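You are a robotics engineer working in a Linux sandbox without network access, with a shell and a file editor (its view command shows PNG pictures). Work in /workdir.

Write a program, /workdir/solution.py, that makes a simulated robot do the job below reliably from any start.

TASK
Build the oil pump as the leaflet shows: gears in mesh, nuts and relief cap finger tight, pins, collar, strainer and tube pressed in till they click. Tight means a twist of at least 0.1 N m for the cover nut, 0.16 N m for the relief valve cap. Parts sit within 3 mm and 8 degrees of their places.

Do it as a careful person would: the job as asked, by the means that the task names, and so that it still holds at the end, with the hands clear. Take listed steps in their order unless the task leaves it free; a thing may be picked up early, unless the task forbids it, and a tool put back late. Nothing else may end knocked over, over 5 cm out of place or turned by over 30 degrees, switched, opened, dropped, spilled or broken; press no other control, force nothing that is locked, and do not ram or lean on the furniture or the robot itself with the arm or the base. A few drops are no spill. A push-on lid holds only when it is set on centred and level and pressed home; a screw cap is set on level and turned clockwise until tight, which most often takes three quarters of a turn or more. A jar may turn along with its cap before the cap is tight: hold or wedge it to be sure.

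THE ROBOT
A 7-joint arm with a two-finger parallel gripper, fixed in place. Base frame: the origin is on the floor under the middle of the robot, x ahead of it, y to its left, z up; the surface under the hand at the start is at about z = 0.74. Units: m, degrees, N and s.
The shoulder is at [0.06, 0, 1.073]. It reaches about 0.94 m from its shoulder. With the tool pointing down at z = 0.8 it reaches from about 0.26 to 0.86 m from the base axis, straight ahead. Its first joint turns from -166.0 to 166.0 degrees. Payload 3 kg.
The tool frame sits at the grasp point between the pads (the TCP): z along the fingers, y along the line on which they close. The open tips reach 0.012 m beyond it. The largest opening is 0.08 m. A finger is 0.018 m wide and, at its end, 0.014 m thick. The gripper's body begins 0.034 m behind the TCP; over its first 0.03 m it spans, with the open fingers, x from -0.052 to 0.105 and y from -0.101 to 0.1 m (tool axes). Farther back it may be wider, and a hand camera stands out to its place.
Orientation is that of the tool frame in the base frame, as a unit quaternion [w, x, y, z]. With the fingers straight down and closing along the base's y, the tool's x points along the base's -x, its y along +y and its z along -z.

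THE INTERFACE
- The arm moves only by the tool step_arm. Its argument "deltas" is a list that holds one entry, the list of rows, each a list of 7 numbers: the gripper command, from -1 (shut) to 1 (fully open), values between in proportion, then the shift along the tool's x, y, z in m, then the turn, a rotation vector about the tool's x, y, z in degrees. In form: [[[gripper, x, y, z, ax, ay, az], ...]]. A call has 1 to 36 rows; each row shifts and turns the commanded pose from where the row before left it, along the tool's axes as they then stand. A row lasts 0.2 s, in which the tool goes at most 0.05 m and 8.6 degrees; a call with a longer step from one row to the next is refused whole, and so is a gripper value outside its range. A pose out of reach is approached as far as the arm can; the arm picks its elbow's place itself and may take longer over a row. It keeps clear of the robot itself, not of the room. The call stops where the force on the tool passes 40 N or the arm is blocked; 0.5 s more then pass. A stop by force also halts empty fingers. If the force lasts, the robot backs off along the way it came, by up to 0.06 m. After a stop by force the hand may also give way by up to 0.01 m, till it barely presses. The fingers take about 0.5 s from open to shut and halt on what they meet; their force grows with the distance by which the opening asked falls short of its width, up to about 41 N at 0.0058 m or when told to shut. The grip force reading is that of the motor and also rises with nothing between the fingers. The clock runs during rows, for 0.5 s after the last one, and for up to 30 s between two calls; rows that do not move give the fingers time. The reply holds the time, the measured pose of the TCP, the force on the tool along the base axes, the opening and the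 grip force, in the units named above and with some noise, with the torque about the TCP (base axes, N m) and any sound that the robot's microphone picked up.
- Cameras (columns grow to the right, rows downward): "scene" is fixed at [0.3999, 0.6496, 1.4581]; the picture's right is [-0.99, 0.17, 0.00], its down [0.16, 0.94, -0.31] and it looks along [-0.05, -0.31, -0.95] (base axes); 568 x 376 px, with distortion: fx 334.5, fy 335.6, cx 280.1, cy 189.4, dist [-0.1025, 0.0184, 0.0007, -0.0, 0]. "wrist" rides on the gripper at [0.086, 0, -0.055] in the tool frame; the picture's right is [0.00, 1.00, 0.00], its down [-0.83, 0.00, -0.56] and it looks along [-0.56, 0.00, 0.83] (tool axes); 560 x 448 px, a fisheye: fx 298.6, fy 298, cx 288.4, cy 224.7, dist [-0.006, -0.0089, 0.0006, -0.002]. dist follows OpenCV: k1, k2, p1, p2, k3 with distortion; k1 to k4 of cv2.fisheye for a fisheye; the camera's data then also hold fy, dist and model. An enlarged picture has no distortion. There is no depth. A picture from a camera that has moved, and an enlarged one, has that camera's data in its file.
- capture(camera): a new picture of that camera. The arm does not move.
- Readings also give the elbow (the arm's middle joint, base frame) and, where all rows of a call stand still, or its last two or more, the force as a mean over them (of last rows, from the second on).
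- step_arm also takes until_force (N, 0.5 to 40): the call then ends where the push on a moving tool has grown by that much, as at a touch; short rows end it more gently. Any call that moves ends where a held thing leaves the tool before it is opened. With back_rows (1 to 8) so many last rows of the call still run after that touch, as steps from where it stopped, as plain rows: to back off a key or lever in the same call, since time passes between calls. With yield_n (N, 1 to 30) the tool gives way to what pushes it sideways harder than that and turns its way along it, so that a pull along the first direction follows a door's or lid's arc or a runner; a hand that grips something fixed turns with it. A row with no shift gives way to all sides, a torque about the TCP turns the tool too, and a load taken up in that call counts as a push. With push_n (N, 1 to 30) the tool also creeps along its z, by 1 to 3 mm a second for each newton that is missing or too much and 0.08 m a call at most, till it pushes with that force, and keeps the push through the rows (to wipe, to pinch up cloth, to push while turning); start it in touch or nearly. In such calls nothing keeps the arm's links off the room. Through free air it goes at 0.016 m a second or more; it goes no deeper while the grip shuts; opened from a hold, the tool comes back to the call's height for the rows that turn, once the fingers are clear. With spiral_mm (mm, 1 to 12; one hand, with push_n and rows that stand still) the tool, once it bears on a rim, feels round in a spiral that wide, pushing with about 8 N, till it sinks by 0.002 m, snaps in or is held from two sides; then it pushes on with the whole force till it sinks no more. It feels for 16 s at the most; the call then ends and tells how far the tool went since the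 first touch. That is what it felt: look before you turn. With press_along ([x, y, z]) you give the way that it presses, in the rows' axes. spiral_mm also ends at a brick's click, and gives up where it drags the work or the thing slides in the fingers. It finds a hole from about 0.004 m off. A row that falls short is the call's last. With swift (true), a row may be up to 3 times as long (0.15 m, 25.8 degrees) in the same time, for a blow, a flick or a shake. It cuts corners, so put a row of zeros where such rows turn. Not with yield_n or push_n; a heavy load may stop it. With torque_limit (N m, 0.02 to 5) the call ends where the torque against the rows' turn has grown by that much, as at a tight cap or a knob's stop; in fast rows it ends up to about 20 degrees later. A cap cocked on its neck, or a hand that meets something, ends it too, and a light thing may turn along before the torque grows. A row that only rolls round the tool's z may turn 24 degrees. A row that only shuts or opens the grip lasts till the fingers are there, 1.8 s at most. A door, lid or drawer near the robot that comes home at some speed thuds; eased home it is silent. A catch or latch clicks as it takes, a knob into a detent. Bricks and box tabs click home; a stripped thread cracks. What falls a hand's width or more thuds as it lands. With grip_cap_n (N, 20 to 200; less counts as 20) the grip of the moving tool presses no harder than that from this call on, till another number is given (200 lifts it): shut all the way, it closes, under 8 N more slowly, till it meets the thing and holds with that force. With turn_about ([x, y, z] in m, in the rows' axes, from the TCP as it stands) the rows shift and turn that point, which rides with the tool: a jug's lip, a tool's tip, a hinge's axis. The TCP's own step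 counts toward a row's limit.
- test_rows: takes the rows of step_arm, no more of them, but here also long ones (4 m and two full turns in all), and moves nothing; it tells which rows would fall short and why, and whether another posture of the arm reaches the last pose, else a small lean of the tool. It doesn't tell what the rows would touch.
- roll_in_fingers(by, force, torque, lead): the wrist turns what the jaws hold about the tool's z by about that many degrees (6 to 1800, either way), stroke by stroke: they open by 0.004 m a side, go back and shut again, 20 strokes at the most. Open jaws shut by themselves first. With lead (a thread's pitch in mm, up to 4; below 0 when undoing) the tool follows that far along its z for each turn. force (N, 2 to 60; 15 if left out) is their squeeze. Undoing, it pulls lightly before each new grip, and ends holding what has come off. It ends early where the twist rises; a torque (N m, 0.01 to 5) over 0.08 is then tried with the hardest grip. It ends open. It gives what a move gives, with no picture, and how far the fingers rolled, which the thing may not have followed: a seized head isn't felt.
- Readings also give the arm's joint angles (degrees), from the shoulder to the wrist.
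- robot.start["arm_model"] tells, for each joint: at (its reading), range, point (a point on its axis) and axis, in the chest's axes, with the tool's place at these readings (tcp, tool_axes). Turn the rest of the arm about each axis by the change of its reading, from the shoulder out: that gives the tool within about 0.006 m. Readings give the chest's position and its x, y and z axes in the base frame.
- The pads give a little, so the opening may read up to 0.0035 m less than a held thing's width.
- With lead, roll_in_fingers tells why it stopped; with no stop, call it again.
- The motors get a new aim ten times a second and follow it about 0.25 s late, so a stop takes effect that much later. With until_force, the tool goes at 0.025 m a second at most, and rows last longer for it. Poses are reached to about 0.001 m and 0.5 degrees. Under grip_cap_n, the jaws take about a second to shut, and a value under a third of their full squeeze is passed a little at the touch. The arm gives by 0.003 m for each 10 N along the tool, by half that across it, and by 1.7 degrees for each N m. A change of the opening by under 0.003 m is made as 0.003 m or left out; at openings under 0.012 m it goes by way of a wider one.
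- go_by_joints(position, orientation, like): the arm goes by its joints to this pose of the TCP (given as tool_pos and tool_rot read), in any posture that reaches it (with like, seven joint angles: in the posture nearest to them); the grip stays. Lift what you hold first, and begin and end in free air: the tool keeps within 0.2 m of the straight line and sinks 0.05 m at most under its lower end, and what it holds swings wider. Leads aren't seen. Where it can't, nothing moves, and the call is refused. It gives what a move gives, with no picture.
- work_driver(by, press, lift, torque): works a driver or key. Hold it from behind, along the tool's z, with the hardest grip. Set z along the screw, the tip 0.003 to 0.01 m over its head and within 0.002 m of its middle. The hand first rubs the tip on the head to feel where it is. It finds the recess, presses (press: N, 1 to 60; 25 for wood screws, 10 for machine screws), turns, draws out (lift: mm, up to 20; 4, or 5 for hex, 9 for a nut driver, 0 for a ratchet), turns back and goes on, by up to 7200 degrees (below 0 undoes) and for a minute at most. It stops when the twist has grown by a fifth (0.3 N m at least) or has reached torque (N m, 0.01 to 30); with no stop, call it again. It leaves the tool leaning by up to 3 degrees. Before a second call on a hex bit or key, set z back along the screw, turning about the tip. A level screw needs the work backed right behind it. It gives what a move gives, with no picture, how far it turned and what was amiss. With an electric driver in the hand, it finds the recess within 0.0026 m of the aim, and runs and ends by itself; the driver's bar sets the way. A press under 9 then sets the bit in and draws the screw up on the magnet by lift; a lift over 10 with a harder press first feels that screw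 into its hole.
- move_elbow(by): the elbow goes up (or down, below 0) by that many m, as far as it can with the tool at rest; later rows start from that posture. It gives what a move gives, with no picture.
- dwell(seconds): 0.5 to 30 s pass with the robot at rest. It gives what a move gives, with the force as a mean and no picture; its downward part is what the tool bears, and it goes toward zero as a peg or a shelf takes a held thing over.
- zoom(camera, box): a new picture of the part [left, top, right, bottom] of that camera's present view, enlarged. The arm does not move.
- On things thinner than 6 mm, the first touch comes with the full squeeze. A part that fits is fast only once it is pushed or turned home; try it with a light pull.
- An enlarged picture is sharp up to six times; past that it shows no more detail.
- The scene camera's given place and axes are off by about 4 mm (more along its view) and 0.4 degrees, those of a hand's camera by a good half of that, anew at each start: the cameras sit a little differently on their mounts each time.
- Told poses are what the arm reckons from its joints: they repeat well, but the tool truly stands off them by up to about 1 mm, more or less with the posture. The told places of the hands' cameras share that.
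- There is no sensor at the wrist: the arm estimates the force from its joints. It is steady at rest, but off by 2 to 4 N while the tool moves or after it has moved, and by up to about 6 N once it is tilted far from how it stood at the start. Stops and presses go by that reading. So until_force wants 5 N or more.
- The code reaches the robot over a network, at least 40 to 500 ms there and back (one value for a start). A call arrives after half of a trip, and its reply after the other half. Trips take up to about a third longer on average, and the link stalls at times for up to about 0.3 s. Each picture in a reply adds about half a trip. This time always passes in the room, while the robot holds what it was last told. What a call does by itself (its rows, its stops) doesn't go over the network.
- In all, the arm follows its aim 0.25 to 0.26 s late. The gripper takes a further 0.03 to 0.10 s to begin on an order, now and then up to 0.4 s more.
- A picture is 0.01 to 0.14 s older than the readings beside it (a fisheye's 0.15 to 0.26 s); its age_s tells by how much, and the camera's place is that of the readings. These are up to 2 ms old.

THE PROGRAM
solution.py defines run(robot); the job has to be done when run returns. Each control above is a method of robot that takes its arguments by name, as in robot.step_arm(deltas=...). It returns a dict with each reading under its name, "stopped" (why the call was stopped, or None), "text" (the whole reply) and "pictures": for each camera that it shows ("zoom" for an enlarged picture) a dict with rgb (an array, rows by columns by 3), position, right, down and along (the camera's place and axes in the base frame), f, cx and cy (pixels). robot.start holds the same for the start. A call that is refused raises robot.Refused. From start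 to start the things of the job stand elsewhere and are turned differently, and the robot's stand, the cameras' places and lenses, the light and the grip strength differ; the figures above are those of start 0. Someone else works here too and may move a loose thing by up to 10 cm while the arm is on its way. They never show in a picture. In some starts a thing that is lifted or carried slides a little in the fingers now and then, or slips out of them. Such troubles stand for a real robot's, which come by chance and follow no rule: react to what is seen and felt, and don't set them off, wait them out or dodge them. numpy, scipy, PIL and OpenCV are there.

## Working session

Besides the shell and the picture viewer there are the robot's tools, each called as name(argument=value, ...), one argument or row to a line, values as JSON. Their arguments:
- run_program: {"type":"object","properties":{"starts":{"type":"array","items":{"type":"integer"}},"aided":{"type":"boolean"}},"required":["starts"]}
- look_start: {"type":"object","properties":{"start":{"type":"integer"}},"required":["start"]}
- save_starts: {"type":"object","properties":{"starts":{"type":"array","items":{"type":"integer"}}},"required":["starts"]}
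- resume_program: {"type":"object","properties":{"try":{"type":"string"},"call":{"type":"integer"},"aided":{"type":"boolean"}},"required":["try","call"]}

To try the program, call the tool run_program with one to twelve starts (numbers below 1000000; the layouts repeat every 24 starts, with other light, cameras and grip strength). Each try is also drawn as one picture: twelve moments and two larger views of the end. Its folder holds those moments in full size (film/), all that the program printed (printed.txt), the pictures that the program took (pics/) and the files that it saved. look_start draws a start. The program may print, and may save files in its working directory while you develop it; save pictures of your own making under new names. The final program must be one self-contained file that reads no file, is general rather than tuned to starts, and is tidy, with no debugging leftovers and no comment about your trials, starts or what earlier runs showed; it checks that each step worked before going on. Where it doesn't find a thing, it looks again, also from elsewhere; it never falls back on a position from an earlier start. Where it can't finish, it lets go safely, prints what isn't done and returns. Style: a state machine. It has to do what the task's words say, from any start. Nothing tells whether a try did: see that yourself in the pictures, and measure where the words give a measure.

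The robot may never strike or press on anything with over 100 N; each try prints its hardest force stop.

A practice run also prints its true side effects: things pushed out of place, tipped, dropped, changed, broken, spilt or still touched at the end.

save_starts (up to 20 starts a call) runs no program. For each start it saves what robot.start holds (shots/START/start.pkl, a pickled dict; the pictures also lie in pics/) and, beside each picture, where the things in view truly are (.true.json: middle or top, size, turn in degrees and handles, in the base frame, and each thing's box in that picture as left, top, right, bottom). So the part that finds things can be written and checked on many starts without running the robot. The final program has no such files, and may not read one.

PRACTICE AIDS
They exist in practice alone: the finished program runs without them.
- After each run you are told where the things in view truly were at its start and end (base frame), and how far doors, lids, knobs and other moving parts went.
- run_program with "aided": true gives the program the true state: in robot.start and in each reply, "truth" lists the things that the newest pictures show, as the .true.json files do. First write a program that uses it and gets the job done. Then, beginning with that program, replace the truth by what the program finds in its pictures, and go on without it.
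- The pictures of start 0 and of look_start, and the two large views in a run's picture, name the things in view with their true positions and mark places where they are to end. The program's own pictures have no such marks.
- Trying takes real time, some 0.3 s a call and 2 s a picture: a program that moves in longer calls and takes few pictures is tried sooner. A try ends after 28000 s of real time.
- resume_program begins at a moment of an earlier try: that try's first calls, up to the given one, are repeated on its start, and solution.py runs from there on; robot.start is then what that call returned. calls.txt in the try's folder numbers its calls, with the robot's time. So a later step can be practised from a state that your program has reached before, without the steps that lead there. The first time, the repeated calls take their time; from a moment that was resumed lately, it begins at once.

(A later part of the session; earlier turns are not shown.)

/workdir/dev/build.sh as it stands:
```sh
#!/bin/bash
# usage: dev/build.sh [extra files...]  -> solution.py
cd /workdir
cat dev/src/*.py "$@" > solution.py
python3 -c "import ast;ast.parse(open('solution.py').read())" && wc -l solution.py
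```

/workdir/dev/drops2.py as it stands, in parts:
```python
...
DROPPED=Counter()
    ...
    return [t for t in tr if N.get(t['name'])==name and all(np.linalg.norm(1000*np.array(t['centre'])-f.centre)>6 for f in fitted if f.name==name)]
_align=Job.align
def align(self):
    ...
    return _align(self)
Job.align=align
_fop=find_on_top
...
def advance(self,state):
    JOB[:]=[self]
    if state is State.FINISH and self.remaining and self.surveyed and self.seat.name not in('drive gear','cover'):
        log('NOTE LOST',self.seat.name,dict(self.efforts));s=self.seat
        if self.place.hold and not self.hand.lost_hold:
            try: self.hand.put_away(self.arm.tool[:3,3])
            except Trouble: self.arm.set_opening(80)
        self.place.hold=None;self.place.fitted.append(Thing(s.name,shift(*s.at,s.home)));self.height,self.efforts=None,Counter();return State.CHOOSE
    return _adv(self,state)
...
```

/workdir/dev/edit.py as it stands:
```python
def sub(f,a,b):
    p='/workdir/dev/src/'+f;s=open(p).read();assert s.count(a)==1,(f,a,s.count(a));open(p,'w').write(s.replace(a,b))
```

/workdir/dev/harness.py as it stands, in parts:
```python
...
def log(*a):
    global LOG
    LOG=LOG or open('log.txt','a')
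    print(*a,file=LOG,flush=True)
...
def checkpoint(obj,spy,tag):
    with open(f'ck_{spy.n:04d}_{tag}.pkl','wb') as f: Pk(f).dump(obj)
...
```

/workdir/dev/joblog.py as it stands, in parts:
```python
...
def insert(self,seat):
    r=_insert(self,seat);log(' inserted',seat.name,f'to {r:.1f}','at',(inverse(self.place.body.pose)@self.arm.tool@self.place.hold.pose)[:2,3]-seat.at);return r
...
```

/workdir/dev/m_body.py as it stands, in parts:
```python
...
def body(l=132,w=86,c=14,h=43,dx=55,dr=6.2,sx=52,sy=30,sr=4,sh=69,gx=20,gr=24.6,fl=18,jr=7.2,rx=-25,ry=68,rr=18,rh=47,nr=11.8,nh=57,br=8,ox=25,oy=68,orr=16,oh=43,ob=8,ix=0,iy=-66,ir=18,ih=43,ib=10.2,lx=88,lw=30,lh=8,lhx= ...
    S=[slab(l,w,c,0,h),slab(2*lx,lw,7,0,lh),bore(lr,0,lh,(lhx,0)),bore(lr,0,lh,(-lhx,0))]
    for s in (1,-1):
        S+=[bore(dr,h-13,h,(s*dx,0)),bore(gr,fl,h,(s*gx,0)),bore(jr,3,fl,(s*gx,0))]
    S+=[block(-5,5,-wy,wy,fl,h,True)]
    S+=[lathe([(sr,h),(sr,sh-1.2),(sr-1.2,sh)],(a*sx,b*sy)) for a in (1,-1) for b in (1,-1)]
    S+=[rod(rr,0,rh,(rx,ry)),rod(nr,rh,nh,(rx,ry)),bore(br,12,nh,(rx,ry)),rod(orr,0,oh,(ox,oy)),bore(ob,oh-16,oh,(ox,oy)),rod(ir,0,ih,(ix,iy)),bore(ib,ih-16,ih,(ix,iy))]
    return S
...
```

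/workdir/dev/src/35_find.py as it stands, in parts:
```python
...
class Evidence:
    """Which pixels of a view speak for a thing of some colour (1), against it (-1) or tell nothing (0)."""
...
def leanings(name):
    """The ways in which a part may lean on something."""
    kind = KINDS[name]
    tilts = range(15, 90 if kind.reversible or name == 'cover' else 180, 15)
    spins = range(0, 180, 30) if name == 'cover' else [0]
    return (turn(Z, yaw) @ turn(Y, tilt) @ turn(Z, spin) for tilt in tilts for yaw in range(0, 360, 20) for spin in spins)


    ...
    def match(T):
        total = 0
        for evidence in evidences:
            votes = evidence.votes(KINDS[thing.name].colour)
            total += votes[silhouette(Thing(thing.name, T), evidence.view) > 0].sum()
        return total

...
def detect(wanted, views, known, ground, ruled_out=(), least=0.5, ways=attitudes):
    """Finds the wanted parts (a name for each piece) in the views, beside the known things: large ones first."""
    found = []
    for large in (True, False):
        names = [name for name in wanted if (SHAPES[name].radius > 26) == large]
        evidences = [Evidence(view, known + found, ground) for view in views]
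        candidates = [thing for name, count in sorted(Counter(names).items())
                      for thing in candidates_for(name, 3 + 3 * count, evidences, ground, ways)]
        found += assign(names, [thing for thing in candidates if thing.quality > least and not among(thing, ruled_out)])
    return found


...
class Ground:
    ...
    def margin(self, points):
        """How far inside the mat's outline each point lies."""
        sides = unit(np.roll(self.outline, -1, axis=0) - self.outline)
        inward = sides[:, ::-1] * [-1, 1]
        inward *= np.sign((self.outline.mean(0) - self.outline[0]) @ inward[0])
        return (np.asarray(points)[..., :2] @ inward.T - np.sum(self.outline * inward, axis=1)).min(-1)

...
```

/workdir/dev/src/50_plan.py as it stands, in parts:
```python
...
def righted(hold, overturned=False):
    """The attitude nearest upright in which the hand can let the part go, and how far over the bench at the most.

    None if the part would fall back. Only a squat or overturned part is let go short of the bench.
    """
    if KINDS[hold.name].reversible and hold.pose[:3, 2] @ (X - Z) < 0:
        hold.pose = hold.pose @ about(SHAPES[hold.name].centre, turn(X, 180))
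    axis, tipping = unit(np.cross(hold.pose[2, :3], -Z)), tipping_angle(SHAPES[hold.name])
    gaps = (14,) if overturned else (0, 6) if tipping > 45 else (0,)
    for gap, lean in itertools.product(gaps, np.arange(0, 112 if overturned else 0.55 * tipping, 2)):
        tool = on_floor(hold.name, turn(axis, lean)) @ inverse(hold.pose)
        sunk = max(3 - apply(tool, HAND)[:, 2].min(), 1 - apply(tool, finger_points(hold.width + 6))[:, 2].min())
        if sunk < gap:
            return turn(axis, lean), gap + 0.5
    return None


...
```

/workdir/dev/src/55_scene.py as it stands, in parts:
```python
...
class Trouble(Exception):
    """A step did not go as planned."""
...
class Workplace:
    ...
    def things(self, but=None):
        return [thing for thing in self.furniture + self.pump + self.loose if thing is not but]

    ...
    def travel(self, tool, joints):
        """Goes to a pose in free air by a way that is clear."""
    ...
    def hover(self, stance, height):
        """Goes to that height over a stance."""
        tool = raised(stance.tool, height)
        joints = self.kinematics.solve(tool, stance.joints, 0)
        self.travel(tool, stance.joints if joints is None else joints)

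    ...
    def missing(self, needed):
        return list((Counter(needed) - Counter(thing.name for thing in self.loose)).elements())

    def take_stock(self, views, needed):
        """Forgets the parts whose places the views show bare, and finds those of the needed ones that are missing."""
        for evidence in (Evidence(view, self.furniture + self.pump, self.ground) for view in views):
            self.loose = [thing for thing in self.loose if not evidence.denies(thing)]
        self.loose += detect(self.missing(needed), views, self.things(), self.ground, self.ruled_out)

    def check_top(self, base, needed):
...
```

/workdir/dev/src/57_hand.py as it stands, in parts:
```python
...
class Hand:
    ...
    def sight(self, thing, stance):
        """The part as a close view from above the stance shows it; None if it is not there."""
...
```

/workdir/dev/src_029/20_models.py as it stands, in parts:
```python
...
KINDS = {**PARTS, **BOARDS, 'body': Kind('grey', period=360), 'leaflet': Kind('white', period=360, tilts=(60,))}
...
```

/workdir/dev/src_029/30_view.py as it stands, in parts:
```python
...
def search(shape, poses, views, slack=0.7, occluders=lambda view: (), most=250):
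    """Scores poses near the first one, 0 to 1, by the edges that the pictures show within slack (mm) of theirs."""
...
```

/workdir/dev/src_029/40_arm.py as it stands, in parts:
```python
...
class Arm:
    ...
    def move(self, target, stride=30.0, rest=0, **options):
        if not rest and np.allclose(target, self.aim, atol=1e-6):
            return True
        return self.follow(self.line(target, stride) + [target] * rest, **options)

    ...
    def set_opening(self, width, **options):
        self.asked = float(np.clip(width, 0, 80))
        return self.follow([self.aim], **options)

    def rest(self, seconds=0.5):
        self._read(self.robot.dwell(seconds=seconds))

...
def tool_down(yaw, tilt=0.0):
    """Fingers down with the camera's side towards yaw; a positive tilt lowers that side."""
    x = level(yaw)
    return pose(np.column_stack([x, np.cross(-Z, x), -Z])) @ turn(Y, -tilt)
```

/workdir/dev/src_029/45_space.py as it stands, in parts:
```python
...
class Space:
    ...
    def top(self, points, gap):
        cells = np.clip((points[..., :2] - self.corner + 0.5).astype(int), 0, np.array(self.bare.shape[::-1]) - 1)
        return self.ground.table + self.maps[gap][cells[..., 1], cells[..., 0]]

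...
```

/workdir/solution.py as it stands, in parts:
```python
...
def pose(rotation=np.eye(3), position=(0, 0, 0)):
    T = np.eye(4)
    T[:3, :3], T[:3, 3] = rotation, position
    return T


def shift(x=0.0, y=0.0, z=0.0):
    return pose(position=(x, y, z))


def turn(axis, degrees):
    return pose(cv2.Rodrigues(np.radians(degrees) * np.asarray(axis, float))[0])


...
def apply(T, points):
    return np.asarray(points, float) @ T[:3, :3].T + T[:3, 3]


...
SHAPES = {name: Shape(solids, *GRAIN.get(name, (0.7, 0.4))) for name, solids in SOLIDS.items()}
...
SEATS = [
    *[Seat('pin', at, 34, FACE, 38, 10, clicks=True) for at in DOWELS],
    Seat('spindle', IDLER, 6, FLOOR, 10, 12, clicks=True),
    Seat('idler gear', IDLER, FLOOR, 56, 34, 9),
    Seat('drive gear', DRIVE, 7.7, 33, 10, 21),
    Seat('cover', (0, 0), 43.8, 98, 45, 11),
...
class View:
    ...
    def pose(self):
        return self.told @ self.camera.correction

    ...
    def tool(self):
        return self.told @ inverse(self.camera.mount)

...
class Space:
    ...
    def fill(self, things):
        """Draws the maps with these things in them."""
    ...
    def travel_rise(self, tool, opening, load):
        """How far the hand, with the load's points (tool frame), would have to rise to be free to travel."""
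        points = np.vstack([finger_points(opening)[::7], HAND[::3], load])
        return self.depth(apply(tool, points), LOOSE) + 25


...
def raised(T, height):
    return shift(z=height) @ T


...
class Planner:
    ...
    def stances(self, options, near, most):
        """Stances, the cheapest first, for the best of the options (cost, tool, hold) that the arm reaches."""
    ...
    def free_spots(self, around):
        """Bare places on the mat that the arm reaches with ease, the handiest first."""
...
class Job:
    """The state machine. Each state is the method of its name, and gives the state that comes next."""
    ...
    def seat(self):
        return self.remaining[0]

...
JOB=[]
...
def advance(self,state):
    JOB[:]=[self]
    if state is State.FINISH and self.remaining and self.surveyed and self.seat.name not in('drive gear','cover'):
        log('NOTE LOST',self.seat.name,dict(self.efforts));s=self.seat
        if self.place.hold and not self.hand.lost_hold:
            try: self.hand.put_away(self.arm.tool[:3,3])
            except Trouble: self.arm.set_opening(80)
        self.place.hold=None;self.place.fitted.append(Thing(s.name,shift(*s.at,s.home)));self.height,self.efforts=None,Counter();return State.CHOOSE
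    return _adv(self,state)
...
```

View /tmp/m.png

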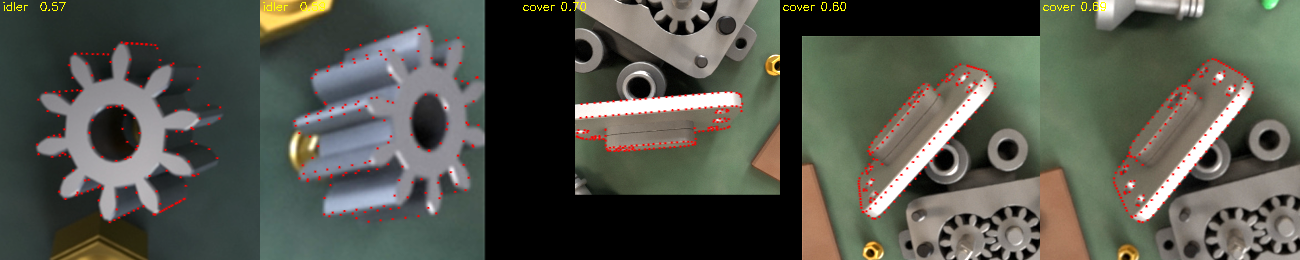

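```bash
cd /workdir; python3 - <<'E'
import sys;sys.path.insert(0,'/workdir/dev')
from edit import sub
sub('55_scene.py','''        self.loose += detect(self.missing(needed), views, self.things(), self.ground, self.ruled_out)
''','''        for ways in (attitudes, leanings):
            self.loose += detect(self.missing(needed), views, self.things(), self.ground, self.ruled_out, ways=ways)
''')
sub('35_find.py','''    return (turn(Z, yaw) @ turn(Y, tilt) @ turn(Z, spin) for tilt in tilts for yaw in range(0, 360, 20) for spin in spins)
''','''    for tilt, yaw, spin in itertools.product(tilts, range(0, 360, 20), spins):
        yield turn(Z, yaw) @ turn(Y, tilt) @ turn(Z, spin)
''')
sub('35_find.py','''        names = [name for name in wanted if (SHAPES[name].radius > 26) == large]
        evidences = [Evidence(view, known + found, ground) for view in views]
''','''        names = [name for name in wanted if (SHAPES[name].radius > 26) == large]
        evidences = [Evidence(view, known + found, ground) for view in views if names]
''')
E
awk 'length>120' dev/src/*.py; grep -n "def tool_down" -A6 dev/src/40_arm.py
python3 - <<'E'
s=open('/workdir/dev/drops2.py').read()
a=s.index("_align=Job.align");b=s.index("Job.align=align")
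new='''SEATS[:]=[SEATS[k] for k in (12,2,3,4,5,6,7,13)]
_align=Job.align
def align(self):
    place,arm=self.place,self.arm;k=len(place.fitted);name=self.seat.name
    rng=np.random.default_rng(int(abs(place.body.pose[0,3]))*100+k+7);DROPPED[k]+=1
    if DROPPED[k]==1 and name in('cap','nut','sprocket'):
        place.space.fill(place.things());spots=place.planner.free_spots(place.body.centre*[1,1,0]+[0,0,place.ground.table]);spots=[s for s in spots if place.ground.margin(s)>90] or spots
        for spot in spots:
            opts=[]
            for yaw in range(0,360,20):
              for tilt in (-rng.uniform(80,115),rng.uniform(85,115)):
                U=pose(tool_down(yaw,tilt)[:3,:3],[*spot[:2],800]);U=raised(U,place.space.travel_rise(U,arm.opening,place.hold.load)+2);opts.append((U[2,3]/100,U,None))
            st=place.planner.stances(opts,arm.joints,24)
            if st:
                place.travel(st[0].tool,st[0].joints);arm.set_opening(place.hold.width+12);arm.rest(1);arm.set_opening(0)
                log('NOTE dropped',name,'over',spot.round(),'from',st[0].tool[2,3].round());checkpoint(self,arm.robot,f'drop{k}')
                raise Trouble('dropped')
    if DROPPED[k]==1 and name=='cover':
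        self.fitter.hover(self.seat,85);at=rng.uniform(-1,1,2)*[50,50]
        T=shift(*(apply(place.body.pose,[*at,0])-arm.aim[:3,3])[:2])@arm.aim@turn(Z,rng.uniform(-20,20))
        T=raised(T,place.space.travel_rise(T,arm.opening,place.hold.load)+8)
        arm.move(raised(arm.aim,max(T[2,3]-arm.aim[2,3],0)));arm.move(T);arm.set_opening(place.hold.width+12);arm.rest(1);arm.set_opening(0)
        log('NOTE dropped',name,'over',at);checkpoint(self,arm.robot,f'drop{k}')
        raise Trouble('dropped')
    return _align(self)
'''
s=s[:a]+new+s[b:]
s=s.replace("self.seat.name not in('drive gear','cover')","self.seat.name not in('drive gear',)")+"PATIENCE=12\n"
open('/workdir/dev/drops3.py','w').write(s)
E
dev/build.sh dev/harness.py dev/joblog.py dev/drops3.py; python3 -c "import ast;ast.parse(open('/workdir/solution.py').read())"
```

```text
194:def tool_down(yaw, tilt=0.0):
195-    """Fingers down with the camera's side towards yaw; a positive tilt lowers that side."""
196-    x = level(yaw)
197-    return pose(np.column_stack([x, np.cross(-Z, x), -Z])) @ turn(Y, -tilt)
2761 solution.py
```

```bash
cd /workdir; python3 - <<'E'
s=open('/workdir/dev/drops3.py').read()
s=s.replace("SEATS[:]=[SEATS[k] for k in (12,2,3,4,5,6,7,13)]\n","")
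s=s.replace("    JOB[:]=[self]\n","    JOB[:]=[self]\n    if self.surveyed and len(SEATS)==17: SEATS[:]=[SEATS[k] for k in (12,2,3,4,5,6,7,13)]\n")
open('/workdir/dev/drops3.py','w').write(s)
E
dev/build.sh dev/harness.py dev/joblog.py dev/drops3.py; python3 -c "import ast;ast.parse(open('/workdir/solution.py').read())"
```

```text
2761 solution.py
```

run_program(
  starts=[144,145,147,150,152,154],
  aided=true,
)

```text
start 144: the program ran to its end; ended at 977 s after 603 calls; force stops 0; side effects: op dowel1 on the floor; picture: runs/031_start144/film.png
truly, at the start (base frame, m): oil pump body middle [0.386, 0.471, 0.774], turned -45.0 degrees; idler gear middle [0.028, 0.671, 0.757], turned -136.0 degrees; drive gear middle [0.273, 0.76, 0.785], turned 156.0 degrees; pump cover middle [0.482, 0.196, 0.753], turned 143.0 degrees; relief plunger middle [0.165, 0.705, 0.759], turned 20.0 degrees; relief spring middle [0.305, 0.382, 0.755], turned 8.0 degrees; drive sprocket middle [0.619, 0.301, 0.756], turned 72.0 degrees; idler spindle middle [0.315, 0.574, 0.751], turned -9.0 degrees; dowel pin middle [0.115, 0.796, 0.746], turned -63.0 degrees; dowel pin middle [0.131, 0.466, 0.746], turned 73.0 degrees; cover nut middle [0.439, 0.308, 0.746], turned 9.0 degrees; cover nut middle [0.773, 0.283, 0.746], turned -158.0 degrees; cover nut middle [0.324, 0.276, 0.746], turned -93.0 degrees; relief valve cap middle [0.398, 0.651, 0.752], turned 114.0 degrees; retaining collar middle [0.583, 0.214, 0.746], turned -13.0 degrees; pickup strainer middle [0.731, 0.51, 0.76], turned -4.0 degrees
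truly, at the end (base frame, m): oil pump body middle [0.386, 0.471, 0.774], turned -45.0 degrees; idler gear middle [0.4, 0.456, 0.771], turned -144.0 degrees; drive gear middle [0.371, 0.484, 0.793], turned 144.0 degrees; pump cover middle [0.183, 0.451, 0.753], turned -96.0 degrees; relief plunger middle [0.165, 0.705, 0.759], turned 20.0 degrees; relief spring middle [0.305, 0.382, 0.755], turned 8.0 degrees; drive sprocket middle [0.503, 0.18, 0.757], turned 72.0 degrees; idler spindle middle [0.4, 0.456, 0.771], turned -30.0 degrees; cover nut middle [0.494, 0.198, 0.746], turned -164.0 degrees; cover nut middle [0.479, 0.188, 0.746], turned 148.0 degrees; cover nut middle [0.327, 0.486, 0.807], turned 90.0 degrees; cover nut middle [0.443, 0.455, 0.807], turned -60.0 degrees; relief valve cap middle [0.668, 0.038, 0.752], turned -124.0 degrees; retaining collar middle [0.583, 0.214, 0.746], turned -13.0 degrees; pickup strainer middle [0.731, 0.51, 0.76], turned -4.0 degrees; outlet tube middle [0.511, 0.529, 0.751], turned -6.0 degrees
ALIGN: dropped
GRASP: the cap slipped out of the fingers
ALIGN: dropped
ALIGN: dropped
ALIGN: dropped
ALIGN: dropped
GRASP: the sprocket slipped out of the fingers
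GRASP: the sprocket slipped out of the fingers
The pump is built.

start 145: the program ran to its end; ended at 1183 s after 734 calls; force stops 0; side effects: none; picture: runs/031_start145/film.png
truly, at the start (base frame, m): oil pump body middle [0.412, 0.535, 0.774], turned 131.0 degrees; idler gear middle [0.092, 0.525, 0.752], turned -40.0 degrees; drive gear middle [0.289, 0.815, 0.785], turned -156.0 degrees; pump cover middle [0.532, 0.188, 0.753], turned -48.0 degrees; relief plunger middle [0.243, 0.368, 0.751], turned 15.0 degrees; relief spring middle [0.037, 0.739, 0.755], turned 97.0 degrees; drive sprocket middle [0.578, 0.286, 0.756], turned -166.0 degrees; idler spindle middle [0.204, 0.592, 0.755], turned 102.0 degrees; dowel pin middle [0.211, 0.688, 0.754], turned -177.0 degrees; dowel pin middle [0.114, 0.815, 0.746], turned 14.0 degrees; cover nut middle [0.517, 0.594, 0.746], turned -48.0 degrees; cover nut middle [0.307, 0.425, 0.746], turned 68.0 degrees; cover nut middle [0.425, 0.216, 0.746], turned 156.0 degrees; cover nut middle [0.569, 0.442, 0.754], turned 163.0 degrees; relief valve cap middle [0.03, 0.644, 0.757], turned -27.0 degrees; retaining collar middle [0.529, 0.423, 0.754], turned -161.0 degrees
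truly, at the end (base frame, m): oil pump body middle [0.412, 0.535, 0.774], turned 131.0 degrees; idler gear middle [0.4, 0.551, 0.771], turned -82.0 degrees; drive gear middle [0.426, 0.52, 0.793], turned -179.0 degrees; pump cover middle [0.519, 0.38, 0.761], turned -44.0 degrees; relief plunger middle [0.243, 0.368, 0.751], turned 15.0 degrees; relief spring middle [0.037, 0.739, 0.755], turned 97.0 degrees; drive sprocket middle [0.504, 0.202, 0.748], turned 178.0 degrees; idler spindle middle [0.399, 0.551, 0.771], turned 142.0 degrees; dowel pin middle [0.21, 0.688, 0.754], turned -178.0 degrees; dowel pin middle [0.114, 0.815, 0.746], turned 14.0 degrees; cover nut middle [0.458, 0.249, 0.746], turned -7.0 degrees; cover nut middle [0.356, 0.555, 0.807], turned 131.0 degrees; cover nut middle [0.469, 0.516, 0.807], turned 146.0 degrees; cover nut middle [0.571, 0.442, 0.754], turned 157.0 degrees; relief valve cap middle [0.377, 0.472, 0.805], turned 69.0 degrees; pickup strainer middle [0.692, 0.161, 0.76], turned 55.0 degrees
ALIGN: dropped
ALIGN: dropped
ALIGN: dropped
ALIGN: dropped
ALIGN: dropped
The pump is built.

start 147: the program ran to its end; ended at 994 s after 624 calls; force stops 1, the hardest at 40 N; side effects: none; picture: runs/031_start147/film.png
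truly, at the start (base frame, m): oil pump body middle [0.389, 0.438, 0.774], turned 44.0 degrees; idler gear middle [0.049, 0.716, 0.752], turned 111.0 degrees; drive gear middle [0.418, 0.69, 0.785], turned 101.0 degrees; pump cover middle [0.455, 0.228, 0.753], turned 3.0 degrees; relief plunger middle [0.16, 0.466, 0.751], turned 52.0 degrees; relief spring middle [0.328, 0.716, 0.755], turned -170.0 degrees; drive sprocket middle [0.801, 0.422, 0.748], turned 118.0 degrees; idler spindle middle [0.309, 0.537, 0.747], turned -63.0 degrees; dowel pin middle [0.269, 0.488, 0.746], turned 164.0 degrees; dowel pin middle [0.036, 0.607, 0.746], turned -154.0 degrees; cover nut middle [0.592, 0.286, 0.754], turned 33.0 degrees; cover nut middle [0.618, 0.376, 0.754], turned 31.0 degrees; cover nut middle [0.71, 0.532, 0.746], turned 124.0 degrees; cover nut middle [0.679, 0.322, 0.754], turned 148.0 degrees; relief valve cap middle [0.094, 0.531, 0.752], turned 95.0 degrees; retaining collar middle [0.548, 0.106, 0.746], turned -172.0 degrees
truly, at the end (base frame, m): oil pump body middle [0.389, 0.438, 0.774], turned 43.0 degrees; drive gear middle [0.375, 0.423, 0.793], turned 85.0 degrees; pump cover middle [0.39, 0.437, 0.797], turned 44.0 degrees; relief plunger middle [0.16, 0.466, 0.751], turned 52.0 degrees; relief spring middle [0.328, 0.716, 0.755], turned -170.0 degrees; drive sprocket middle [0.375, 0.423, 0.819], turned -96.0 degrees; dowel pin middle [0.269, 0.488, 0.746], turned 164.0 degrees; dowel pin middle [0.036, 0.607, 0.746], turned -154.0 degrees; cover nut middle [0.407, 0.495, 0.807], turned 74.0 degrees; cover nut middle [0.373, 0.38, 0.807], turned -121.0 degrees; cover nut middle [0.452, 0.361, 0.746], turned 50.0 degrees; relief valve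 cap middle [0.325, 0.469, 0.805], turned 43.0 degrees; pickup strainer middle [0.652, 0.116, 0.76], turned -25.0 degrees; outlet tube middle [0.554, 0.516, 0.751], turned -110.0 degrees; pump kit board middle [0.615, 0.318, 0.752], turned -45.0 degrees; pump kit board middle [0.194, 0.647, 0.75], turned -45.0 degrees
ALIGN: dropped
ALIGN: dropped
ALIGN: dropped
ALIGN: dropped
ALIGN: dropped
The pump is built.

start 150: the program ran to its end; ended at 1003 s after 668 calls; force stops 0; side effects: none; picture: runs/031_start150/film.png
truly, at the start (base frame, m): oil pump body middle [0.364, 0.437, 0.774], turned -46.0 degrees; idler gear middle [0.272, 0.818, 0.752], turned 86.0 degrees; drive gear middle [0.086, 0.611, 0.793], turned -63.0 degrees; pump cover middle [0.456, 0.154, 0.753], turned 133.0 degrees; relief plunger middle [0.224, 0.363, 0.751], turned 45.0 degrees; relief spring middle [0.53, 0.521, 0.755], turned 110.0 degrees; drive sprocket middle [0.342, 0.268, 0.748], turned 41.0 degrees; idler spindle middle [0.182, 0.835, 0.747], turned 15.0 degrees; dowel pin middle [0.152, 0.49, 0.754], turned 137.0 degrees; dowel pin middle [0.256, 0.277, 0.746], turned -116.0 degrees; cover nut middle [0.281, 0.518, 0.746], turned 112.0 degrees; cover nut middle [0.508, 0.221, 0.746], turned 178.0 degrees; cover nut middle [0.595, 0.232, 0.754], turned -14.0 degrees; cover nut middle [0.728, 0.213, 0.746], turned -91.0 degrees; relief valve cap middle [0.068, 0.477, 0.752], turned 166.0 degrees; retaining collar middle [0.551, 0.424, 0.754], turned -131.0 degrees
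truly, at the end (base frame, m): oil pump body middle [0.364, 0.437, 0.774], turned -46.0 degrees; drive gear middle [0.349, 0.45, 0.793], turned -99.0 degrees; pump cover middle [0.363, 0.436, 0.797], turned -45.0 degrees; relief plunger middle [0.224, 0.363, 0.751], turned 45.0 degrees; relief spring middle [0.53, 0.521, 0.755], turned 110.0 degrees; drive sprocket middle [0.349, 0.45, 0.819], turned -9.0 degrees; dowel pin middle [0.152, 0.492, 0.754], turned 68.0 degrees; dowel pin middle [0.256, 0.277, 0.746], turned -116.0 degrees; cover nut middle [0.275, 0.534, 0.746], turned 109.0 degrees; cover nut middle [0.305, 0.452, 0.807], turned 89.0 degrees; cover nut middle [0.419, 0.156, 0.746], turned -55.0 degrees; cover nut middle [0.421, 0.42, 0.807], turned -61.0 degrees; relief valve cap middle [0.157, 0.412, 0.752], turned 140.0 degrees; retaining collar middle [0.551, 0.424, 0.754], turned -131.0 degrees; pickup strainer middle [0.444, 0.572, 0.76], turned -25.0 degrees; outlet tube middle [0.746, 0.302, 0.751], turned 163.0 degrees
ALIGN: dropped
ALIGN: dropped
ALIGN: dropped
ALIGN: dropped
ALIGN: dropped
The pump is built.

start 152: the program ran to its end; ended at 1268 s after 746 calls; force stops 0; side effects: none; picture: runs/031_start152/film.png
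truly, at the start (base frame, m): oil pump body middle [0.4, 0.507, 0.774], turned 122.0 degrees; idler gear middle [0.392, 0.775, 0.752], turned 38.0 degrees; drive gear middle [0.147, 0.804, 0.785], turned -75.0 degrees; pump cover middle [0.408, 0.238, 0.753], turned 146.0 degrees; relief plunger middle [0.142, 0.658, 0.759], turned 64.0 degrees; relief spring middle [0.175, 0.624, 0.763], turned -5.0 degrees; drive sprocket middle [0.544, 0.074, 0.748], turned -157.0 degrees; idler spindle middle [0.215, 0.451, 0.747], turned 112.0 degrees; dowel pin middle [0.379, 0.706, 0.746], turned 117.0 degrees; dowel pin middle [0.006, 0.597, 0.746], turned -117.0 degrees; cover nut middle [0.604, 0.423, 0.746], turned 176.0 degrees; cover nut middle [0.259, 0.272, 0.746], turned -11.0 degrees; cover nut middle [0.299, 0.332, 0.746], turned 35.0 degrees; cover nut middle [0.715, 0.321, 0.746], turned 115.0 degrees; relief valve cap middle [-0.008, 0.546, 0.752], turned -89.0 degrees; retaining collar middle [0.662, 0.07, 0.746], turned 120.0 degrees
truly, at the end (base frame, m): oil pump body middle [0.4, 0.507, 0.774], turned 121.0 degrees; drive gear middle [0.411, 0.491, 0.793], turned -73.0 degrees; pump cover middle [0.401, 0.508, 0.797], turned 122.0 degrees; relief plunger middle [0.142, 0.658, 0.759], turned 64.0 degrees; relief spring middle [0.175, 0.624, 0.763], turned -5.0 degrees; drive sprocket middle [0.419, 0.21, 0.755], turned -69.0 degrees; dowel pin middle [0.379, 0.706, 0.746], turned 117.0 degrees; dowel pin middle [0.006, 0.597, 0.746], turned -117.0 degrees; cover nut middle [0.348, 0.537, 0.807], turned -119.0 degrees; cover nut middle [0.437, 0.228, 0.746], turned 154.0 degrees; cover nut middle [0.462, 0.293, 0.756], turned 67.0 degrees; cover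 nut middle [0.453, 0.479, 0.807], turned 62.0 degrees; relief valve cap middle [0.356, 0.451, 0.805], turned -43.0 degrees; retaining collar middle [0.662, 0.07, 0.746], turned 120.0 degrees; pickup strainer middle [0.25, 0.401, 0.76], turned -173.0 degrees; outlet tube middle [0.781, 0.212, 0.751], turned -43.0 degrees
ALIGN: dropped
ALIGN: dropped
GRASP: the cover slipped out of the fingers
ALIGN: dropped
ALIGN: dropped
ALIGN: dropped
The pump is built.

start 154: the program ran to its end; ended at 1832 s after 1317 calls; force stops 0; side effects: none; picture: runs/031_start154/film.png
truly, at the start (base frame, m): oil pump body middle [0.401, 0.415, 0.774], turned -146.0 degrees; idler gear middle [0.444, 0.662, 0.752], turned -86.0 degrees; drive gear middle [0.397, 0.744, 0.785], turned -110.0 degrees; pump cover middle [0.513, 0.195, 0.753], turned -48.0 degrees; relief spring middle [0.28, 0.324, 0.755], turned -50.0 degrees; drive sprocket middle [0.732, 0.272, 0.756], turned -133.0 degrees; idler spindle middle [0.215, 0.394, 0.747], turned -160.0 degrees; dowel pin middle [0.497, 0.535, 0.746], turned 171.0 degrees; dowel pin middle [0.33, 0.28, 0.746], turned 160.0 degrees; cover nut middle [0.585, 0.086, 0.746], turned -105.0 degrees; cover nut middle [0.759, 0.167, 0.746], turned 149.0 degrees; cover nut middle [0.707, 0.047, 0.746], turned 32.0 degrees; cover nut middle [0.727, 0.139, 0.746], turned -43.0 degrees; relief valve cap middle [0.181, 0.802, 0.752], turned 79.0 degrees; retaining collar middle [0.7, 0.348, 0.751], turned 74.0 degrees; pickup strainer middle [0.606, 0.266, 0.768], turned 44.0 degrees
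truly, at the end (base frame, m): oil pump body middle [0.401, 0.415, 0.774], turned -146.0 degrees; drive gear middle [0.417, 0.428, 0.793], turned -113.0 degrees; pump cover middle [0.441, 0.377, 0.812], turned -164.0 degrees; relief plunger middle [0.129, 0.709, 0.751], turned -54.0 degrees; relief spring middle [0.28, 0.324, 0.755], turned -50.0 degrees; drive sprocket middle [0.758, 0.177, 0.748], turned -149.0 degrees; dowel pin middle [0.33, 0.28, 0.746], turned 160.0 degrees; cover nut middle [0.585, 0.086, 0.746], turned -105.0 degrees; cover nut middle [0.528, 0.168, 0.746], turned 50.0 degrees; cover nut middle [0.175, 0.456, 0.746], turned -120.0 degrees; cover nut middle [0.727, 0.118, 0.746], turned -31.0 degrees; relief valve cap middle [0.071, 0.66, 0.752], turned 151.0 degrees; retaining collar middle [0.7, 0.348, 0.751], turned 74.0 degrees; pickup strainer middle [0.612, 0.261, 0.768], turned -8.0 degrees; outlet tube middle [0.397, 0.187, 0.751], turned -101.0 degrees; pump kit board middle [0.635, 0.291, 0.752], turned -43.0 degrees
ALIGN: dropped
ALIGN: dropped
ALIGN: dropped
ALIGN: the pump body was not where it had been
ALIGN: the pump body was not where it had been
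ALIGN: the pump body was not where it had been
ALIGN: the pump body was not where it had been
ALIGN: the pump body was not where it had been
ALIGN: the pump body was not where it had been
ALIGN: the pump body was not where it had been
The pump is built.
```

```bash
cd /workdir; cat > dev/sumdrop.py <<'E'
import sys,re,glob
for d in sorted(glob.glob(f'/workdir/runs/{sys.argv[1]}*')):
    print('==',d.split('/')[-1]);out='';on=False;pur=''
    for l in open(d+'/log.txt'):
        if 'NOTE dropped' in l: on=True;out+='\n  D '+l.split()[2]+':'
        m=re.match(r'\[(\d+) t',l)
        if m: n=m[1]
        if 'NOTE LOST' in l: out+=f' LOST({l.split()[2]})@{n}';on=False
        if 'check -> CHOOSE' in l:
            if on: out+=f' OK@{n}'
            on=False
        if not on: continue
        m=re.search(r'choose -> APPROACH cpu \S+ (.*?) q(\S+).*lean (\d+).* (FIT|STAND|SHIFT)',l)
        if m: out+=f' [{m[4][:2]} {m[3]}'
        m=re.search(r'^ sight.*-> (None|\S+).* tilt (\d+)',l)
        if m and not out.endswith(']'): out+=f"/{m[2]}{' None' if m[1]=='None' else ''}]"
        if 'grasp -> SEARCH' in l: out+=' miss'
        if 'TROUBLE' in l and 'dropped' not in l: out+=' T('+l.split('TROUBLE')[1].strip()[-22:]+')'
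        if 'NOTE on' in l: out+=' top('+re.search(r'q(\S+)',l)[1]+','+(re.findall(r'\], (\d+)\)',l) or ['?'])[0]+')'
    print(out[1:])
E
python3 dev/sumdrop.py 031 | cut -c1-330
```

```text
== 031_start144
  D cap: [ST 179/180] [ST 81/180 None] [ST 179/180] T(ped out of the fingers) [ST 179/180] [ST 84/180 None] LOST(cap)@185
  D cover: [ST 63/180 None] [FI 3/180 None] [FI 1/180] miss [FI 3/180] miss [FI 3/180] miss LOST(cover)@398
  D nut: [FI 0/0] OK@446
  D nut: [FI 0/0] OK@491
  D sprocket: [ST 179/176] T(ped out of the fingers) [ST 179/176] T(ped out of the fingers) [ST 179/176] [ST 72/19 None] LOST(sprocket)@600
== 031_start145
  D cap: [ST 179/180] [ST 94/90 None] [ST 90/90] [FI 0/0] OK@192
  D cover: [FI 0/180] miss [FI 2/180] miss [FI 3/180] miss [FI 4/180] miss [FI 3/180] miss LOST(cover)@483
  D nut: [FI 0/0] OK@532
  D nut: [FI 0/0] OK@598
  D sprocket: [ST 179/180] [ST 75/15 None] [ST 172/15] [ST 89/180 None] [ST 179/180] [ST 75/0 None] LOST(sprocket)@732
== 031_start147
  D cap: [ST 89/90] [FI 0/0] OK@137
  D cover: [ST 25/27] miss [ST 26/26] miss [ST 26/26] miss [ST 25/26] [FI 0/0] OK@398
  D nut: [FI 0/0] OK@444
  D nut: [ST 0/0] [FI 0/0] OK@513
  D sprocket: [ST 179/176] [ST 72/2 None] [FI 0/2] OK@621
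== 031_start150
  D cap: [ST 179/180] [ST 86/180 None] [ST 179/180] miss [ST 179/180] [ST 99/90 None] [ST 90/90] LOST(cap)@197
  D cover: [ST 30/31] [FI 0/0] OK@407
  D nut: [FI 0/0] OK@461
  D nut: [FI 0/0] miss [FI 0/0] miss [FI 0/0] miss [FI 0/0] OK@577
  D sprocket: [ST 179/178] [ST 74/0 None] [FI 0/0] OK@666
== 031_start152
  D cap: [ST 90/90] [FI 0/0] OK@139
  D cover: [ST 61/61] T(ped out of the fingers) [ST 60/62] miss [ST 42/40] miss [ST 40/40] [FI 0/0] OK@451
  D nut: [FI 0/0] OK@500
  D nut: [FI 0/0] OK@545
  D sprocket: [ST 179/178] [ST 74/17 None] top(0.07,17) [ST 15/17] [FI 0/17] [ST 12/17] miss [ST 12/17] [FI 0/16 None] LOST(sprocket)@743
== 031_start154
  D cap: [ST 179/180] [ST 81/180 None] [ST 179/180] [ST 84/180 None] [ST 179/180] [ST 84/180 None] LOST(cap)@210
  D cover: top(0.26,13) [FI 5/13 None] top(0.22,13) LOST(cover)@776 LOST(nut)@958
  D nut: [FI 0/0] T( not where it had been) T( not where it had been) [FI 0/0] T( not where it had been) T( not where it had been) T( not where it had been) [FI 0/0] T( not where it had been) T( not where it had been) LOST(nut)@1086 LOST(sprocket)@1315
```

```bash
cd /workdir; python3 - <<'E'
import sys;sys.path.insert(0,'/workdir/dev')
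from edit import sub
sub('50_plan.py','''    None if the part would fall back. Only a squat or overturned part is let go short of the bench.
''','''    None if the part would fall back. Only a squat or overturned part is let go short of the bench. An overturned one
    that can't be stood up at once is laid on its side, head first, so that it doesn't tip on over its head.
''')
sub('50_plan.py','''    gaps = (14,) if overturned else (0, 6) if tipping > 45 else (0,)
    for gap, lean in itertools.product(gaps, np.arange(0, 112 if overturned else 0.55 * tipping, 2)):
''','''    if overturned:
        side = max(tilt for tilt in KINDS[hold.name].tilts if tilt < 135)
        tries = [*itertools.product([14], np.arange(0, tipping - 2, 2)),
                 *itertools.product([6, 12], side + np.arange(4, 20, 2))]
    else:
        tries = itertools.product([0, 6] if tipping > 45 else [0], np.arange(0, 0.55 * tipping, 2))
    for gap, lean in tries:
''')
E
cd /tmp; python3 /workdir/dev/t_rest.py nut cap sprocket plunger strainer | grep "tilt 180"; cd /workdir; . dev/f.sh; grep -n "dropped cover" -A40 runs/031_start147/log.txt | grep -v "^[0-9]*-      " | sed -E "s/\{'foot_top.*//; s/centre in tool.*world/w/; s/joints \[.*//; s/cpu [0-9.]+//" | cut -c1-190 | head -16; f 031_start150 470 560 190 | grep -v "^      " | sed -E "s/\{'foot_top.*//; s/centre in tool.*world/w/; s/joints \[.*//; s/cpu [0-9.]+//" | head -14
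```

```text
nut        tilt 180 tip 59 U w18 t19 l106 d6 | U w18 t19 l106 d6 | U w18 t19 l106 d6 | U w18 t19 l106 d6 | U w18 t19 l106 d6
cap        tilt 180 tip 47 U w30 t19 l100 d6 | U w30 t25 l96 d6 | U w30 t25 l94 d6 | U w30 t19 l100 d6 | U w30 t19 l100 d6
sprocket   tilt 180 tip 78 U w53 t31 l76 d14 | U w53 t31 l76 d14 | U w53 t31 l76 d14 | U w53 t31 l76 d14 | U w53 t31 l76 d14
plunger    tilt 180 tip 23 U w16 t31 l96 d6 | U w16 t31 l96 d6 | U w16 t31 l96 d6 | U w16 t31 l96 d6 | U w16 t31 l96 d6
strainer   tilt 180 tip 9 U w20 t19 l92 d6 | U w20 t19 l92 d6 | U w20 t19 l92 d6 | U w20 t19 l92 d6 | U w20 t19 l92 d6
144:NOTE dropped cover over [ -6.5 -26.2]
145-[282 t403] step 4 recover -> SEARCH  
146-[289 t411] step 4 search -> CHOOSE  
161-[289 t411] step 4 choose -> APPROACH  cover q0.70 at [421.  343.6 783.3] lean 25.0 STAND 
162- sight cover q0.70 at [421.  343.6 783.3] lean 25.0 -> cover q0.78 at [420.4 343.8 783.2] lean 25.0 truth [421. 343. 784.] yaw 62.0 tilt 27 
163-[292 t425] step 4 approach -> GRASP  
164-   [295 t431.1] step_arm 10 {'until_force': 8} p [420.1 340.1 795.5] F [-1.8  0.3  4.1] M [-0.15 -0.21 -0.11] w 41.9 g 0 stopped in row 10: the force on the tool changed by as much as wa
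165-[296 t432] step 4 grasp -> SEARCH  
166-[310 t478] step 4 search -> CHOOSE  
181-[310 t478] step 4 choose -> APPROACH  cover q0.77 at [420.1 343.2 782.8] lean 26.0 STAND 
182- sight cover q0.77 at [420.1 343.2 782.8] lean 26.0 -> cover q0.76 at [420.9 343.5 783.2] lean 24.9 truth [421. 342. 783.] yaw 62.0 tilt 26 
183-[313 t498] step 4 approach -> GRASP  
184-   [316 t504.4] step_arm 10 {'until_force': 8} p [420.7 339.3 794.9] F [-1.7  1.6  3.3] M [-0.14 -0.28 -0.13] w 41.9 g 0 stopped in row 10: the force on the tool changed by as much as wa
[471 t728] step 6 grasp -> SET_DOWN  
 inspect nut support 0.9267157227143646 moved [ 0.02 -0.03  0.03] turned [0.04 0.1  0.01] w [508.99 170.19 772.4 ] lean 0.2 truth [509. 171. 770.] yaw 
[481 t741] step 6 set_down -> CHOOSE  
[481 t741] step 6 choose -> APPROACH  nut q1.00 at [509.  170.4 747.1] lean 0.2 FIT 
 sight nut q1.00 at [509.  170.4 747.1] lean 0.2 -> nut q0.89 at [509.1 170.8 747.1] lean 0.2 truth [509. 171. 746.] yaw -180.0 tilt 0 
[485 t744] step 6 approach -> GRASP  
 inspect nut support 0.8745467742881875 moved [-0.14  0.07 -0.9 ] turned [0.14 0.18 0.2 ] w [508.46 170.54 777.9 ] lean 0.1 truth [508. 171. 776.] yaw -18
[492 t753] step 6 grasp -> ALIGN  
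   [499 t762.8] step_arm 1 {} p [414.  211.6 836. ] F [-1.1 -1.  -2.2] M [ 0.7   0.22 -0.32] w 24.5 g 0  {'heard': 'thud'}
NOTE dropped nut over [414. 211. 741.] from 836.0
[503 t768] step 6 recover -> SEARCH  
[511 t780] step 6 search -> CHOOSE  
[511 t780] step 6 choose -> APPROACH  nut q0.72 at [432.1 185.5 747.1] lean 0.2 FIT 
 sight nut q0.72 at [432.1 185.5 747.1] lean 0.2 -> nut q0.78 at [431.6 185.3 747.1] lean 0.5 truth [432. 186. 746.] yaw 87.0 tilt 0 
```

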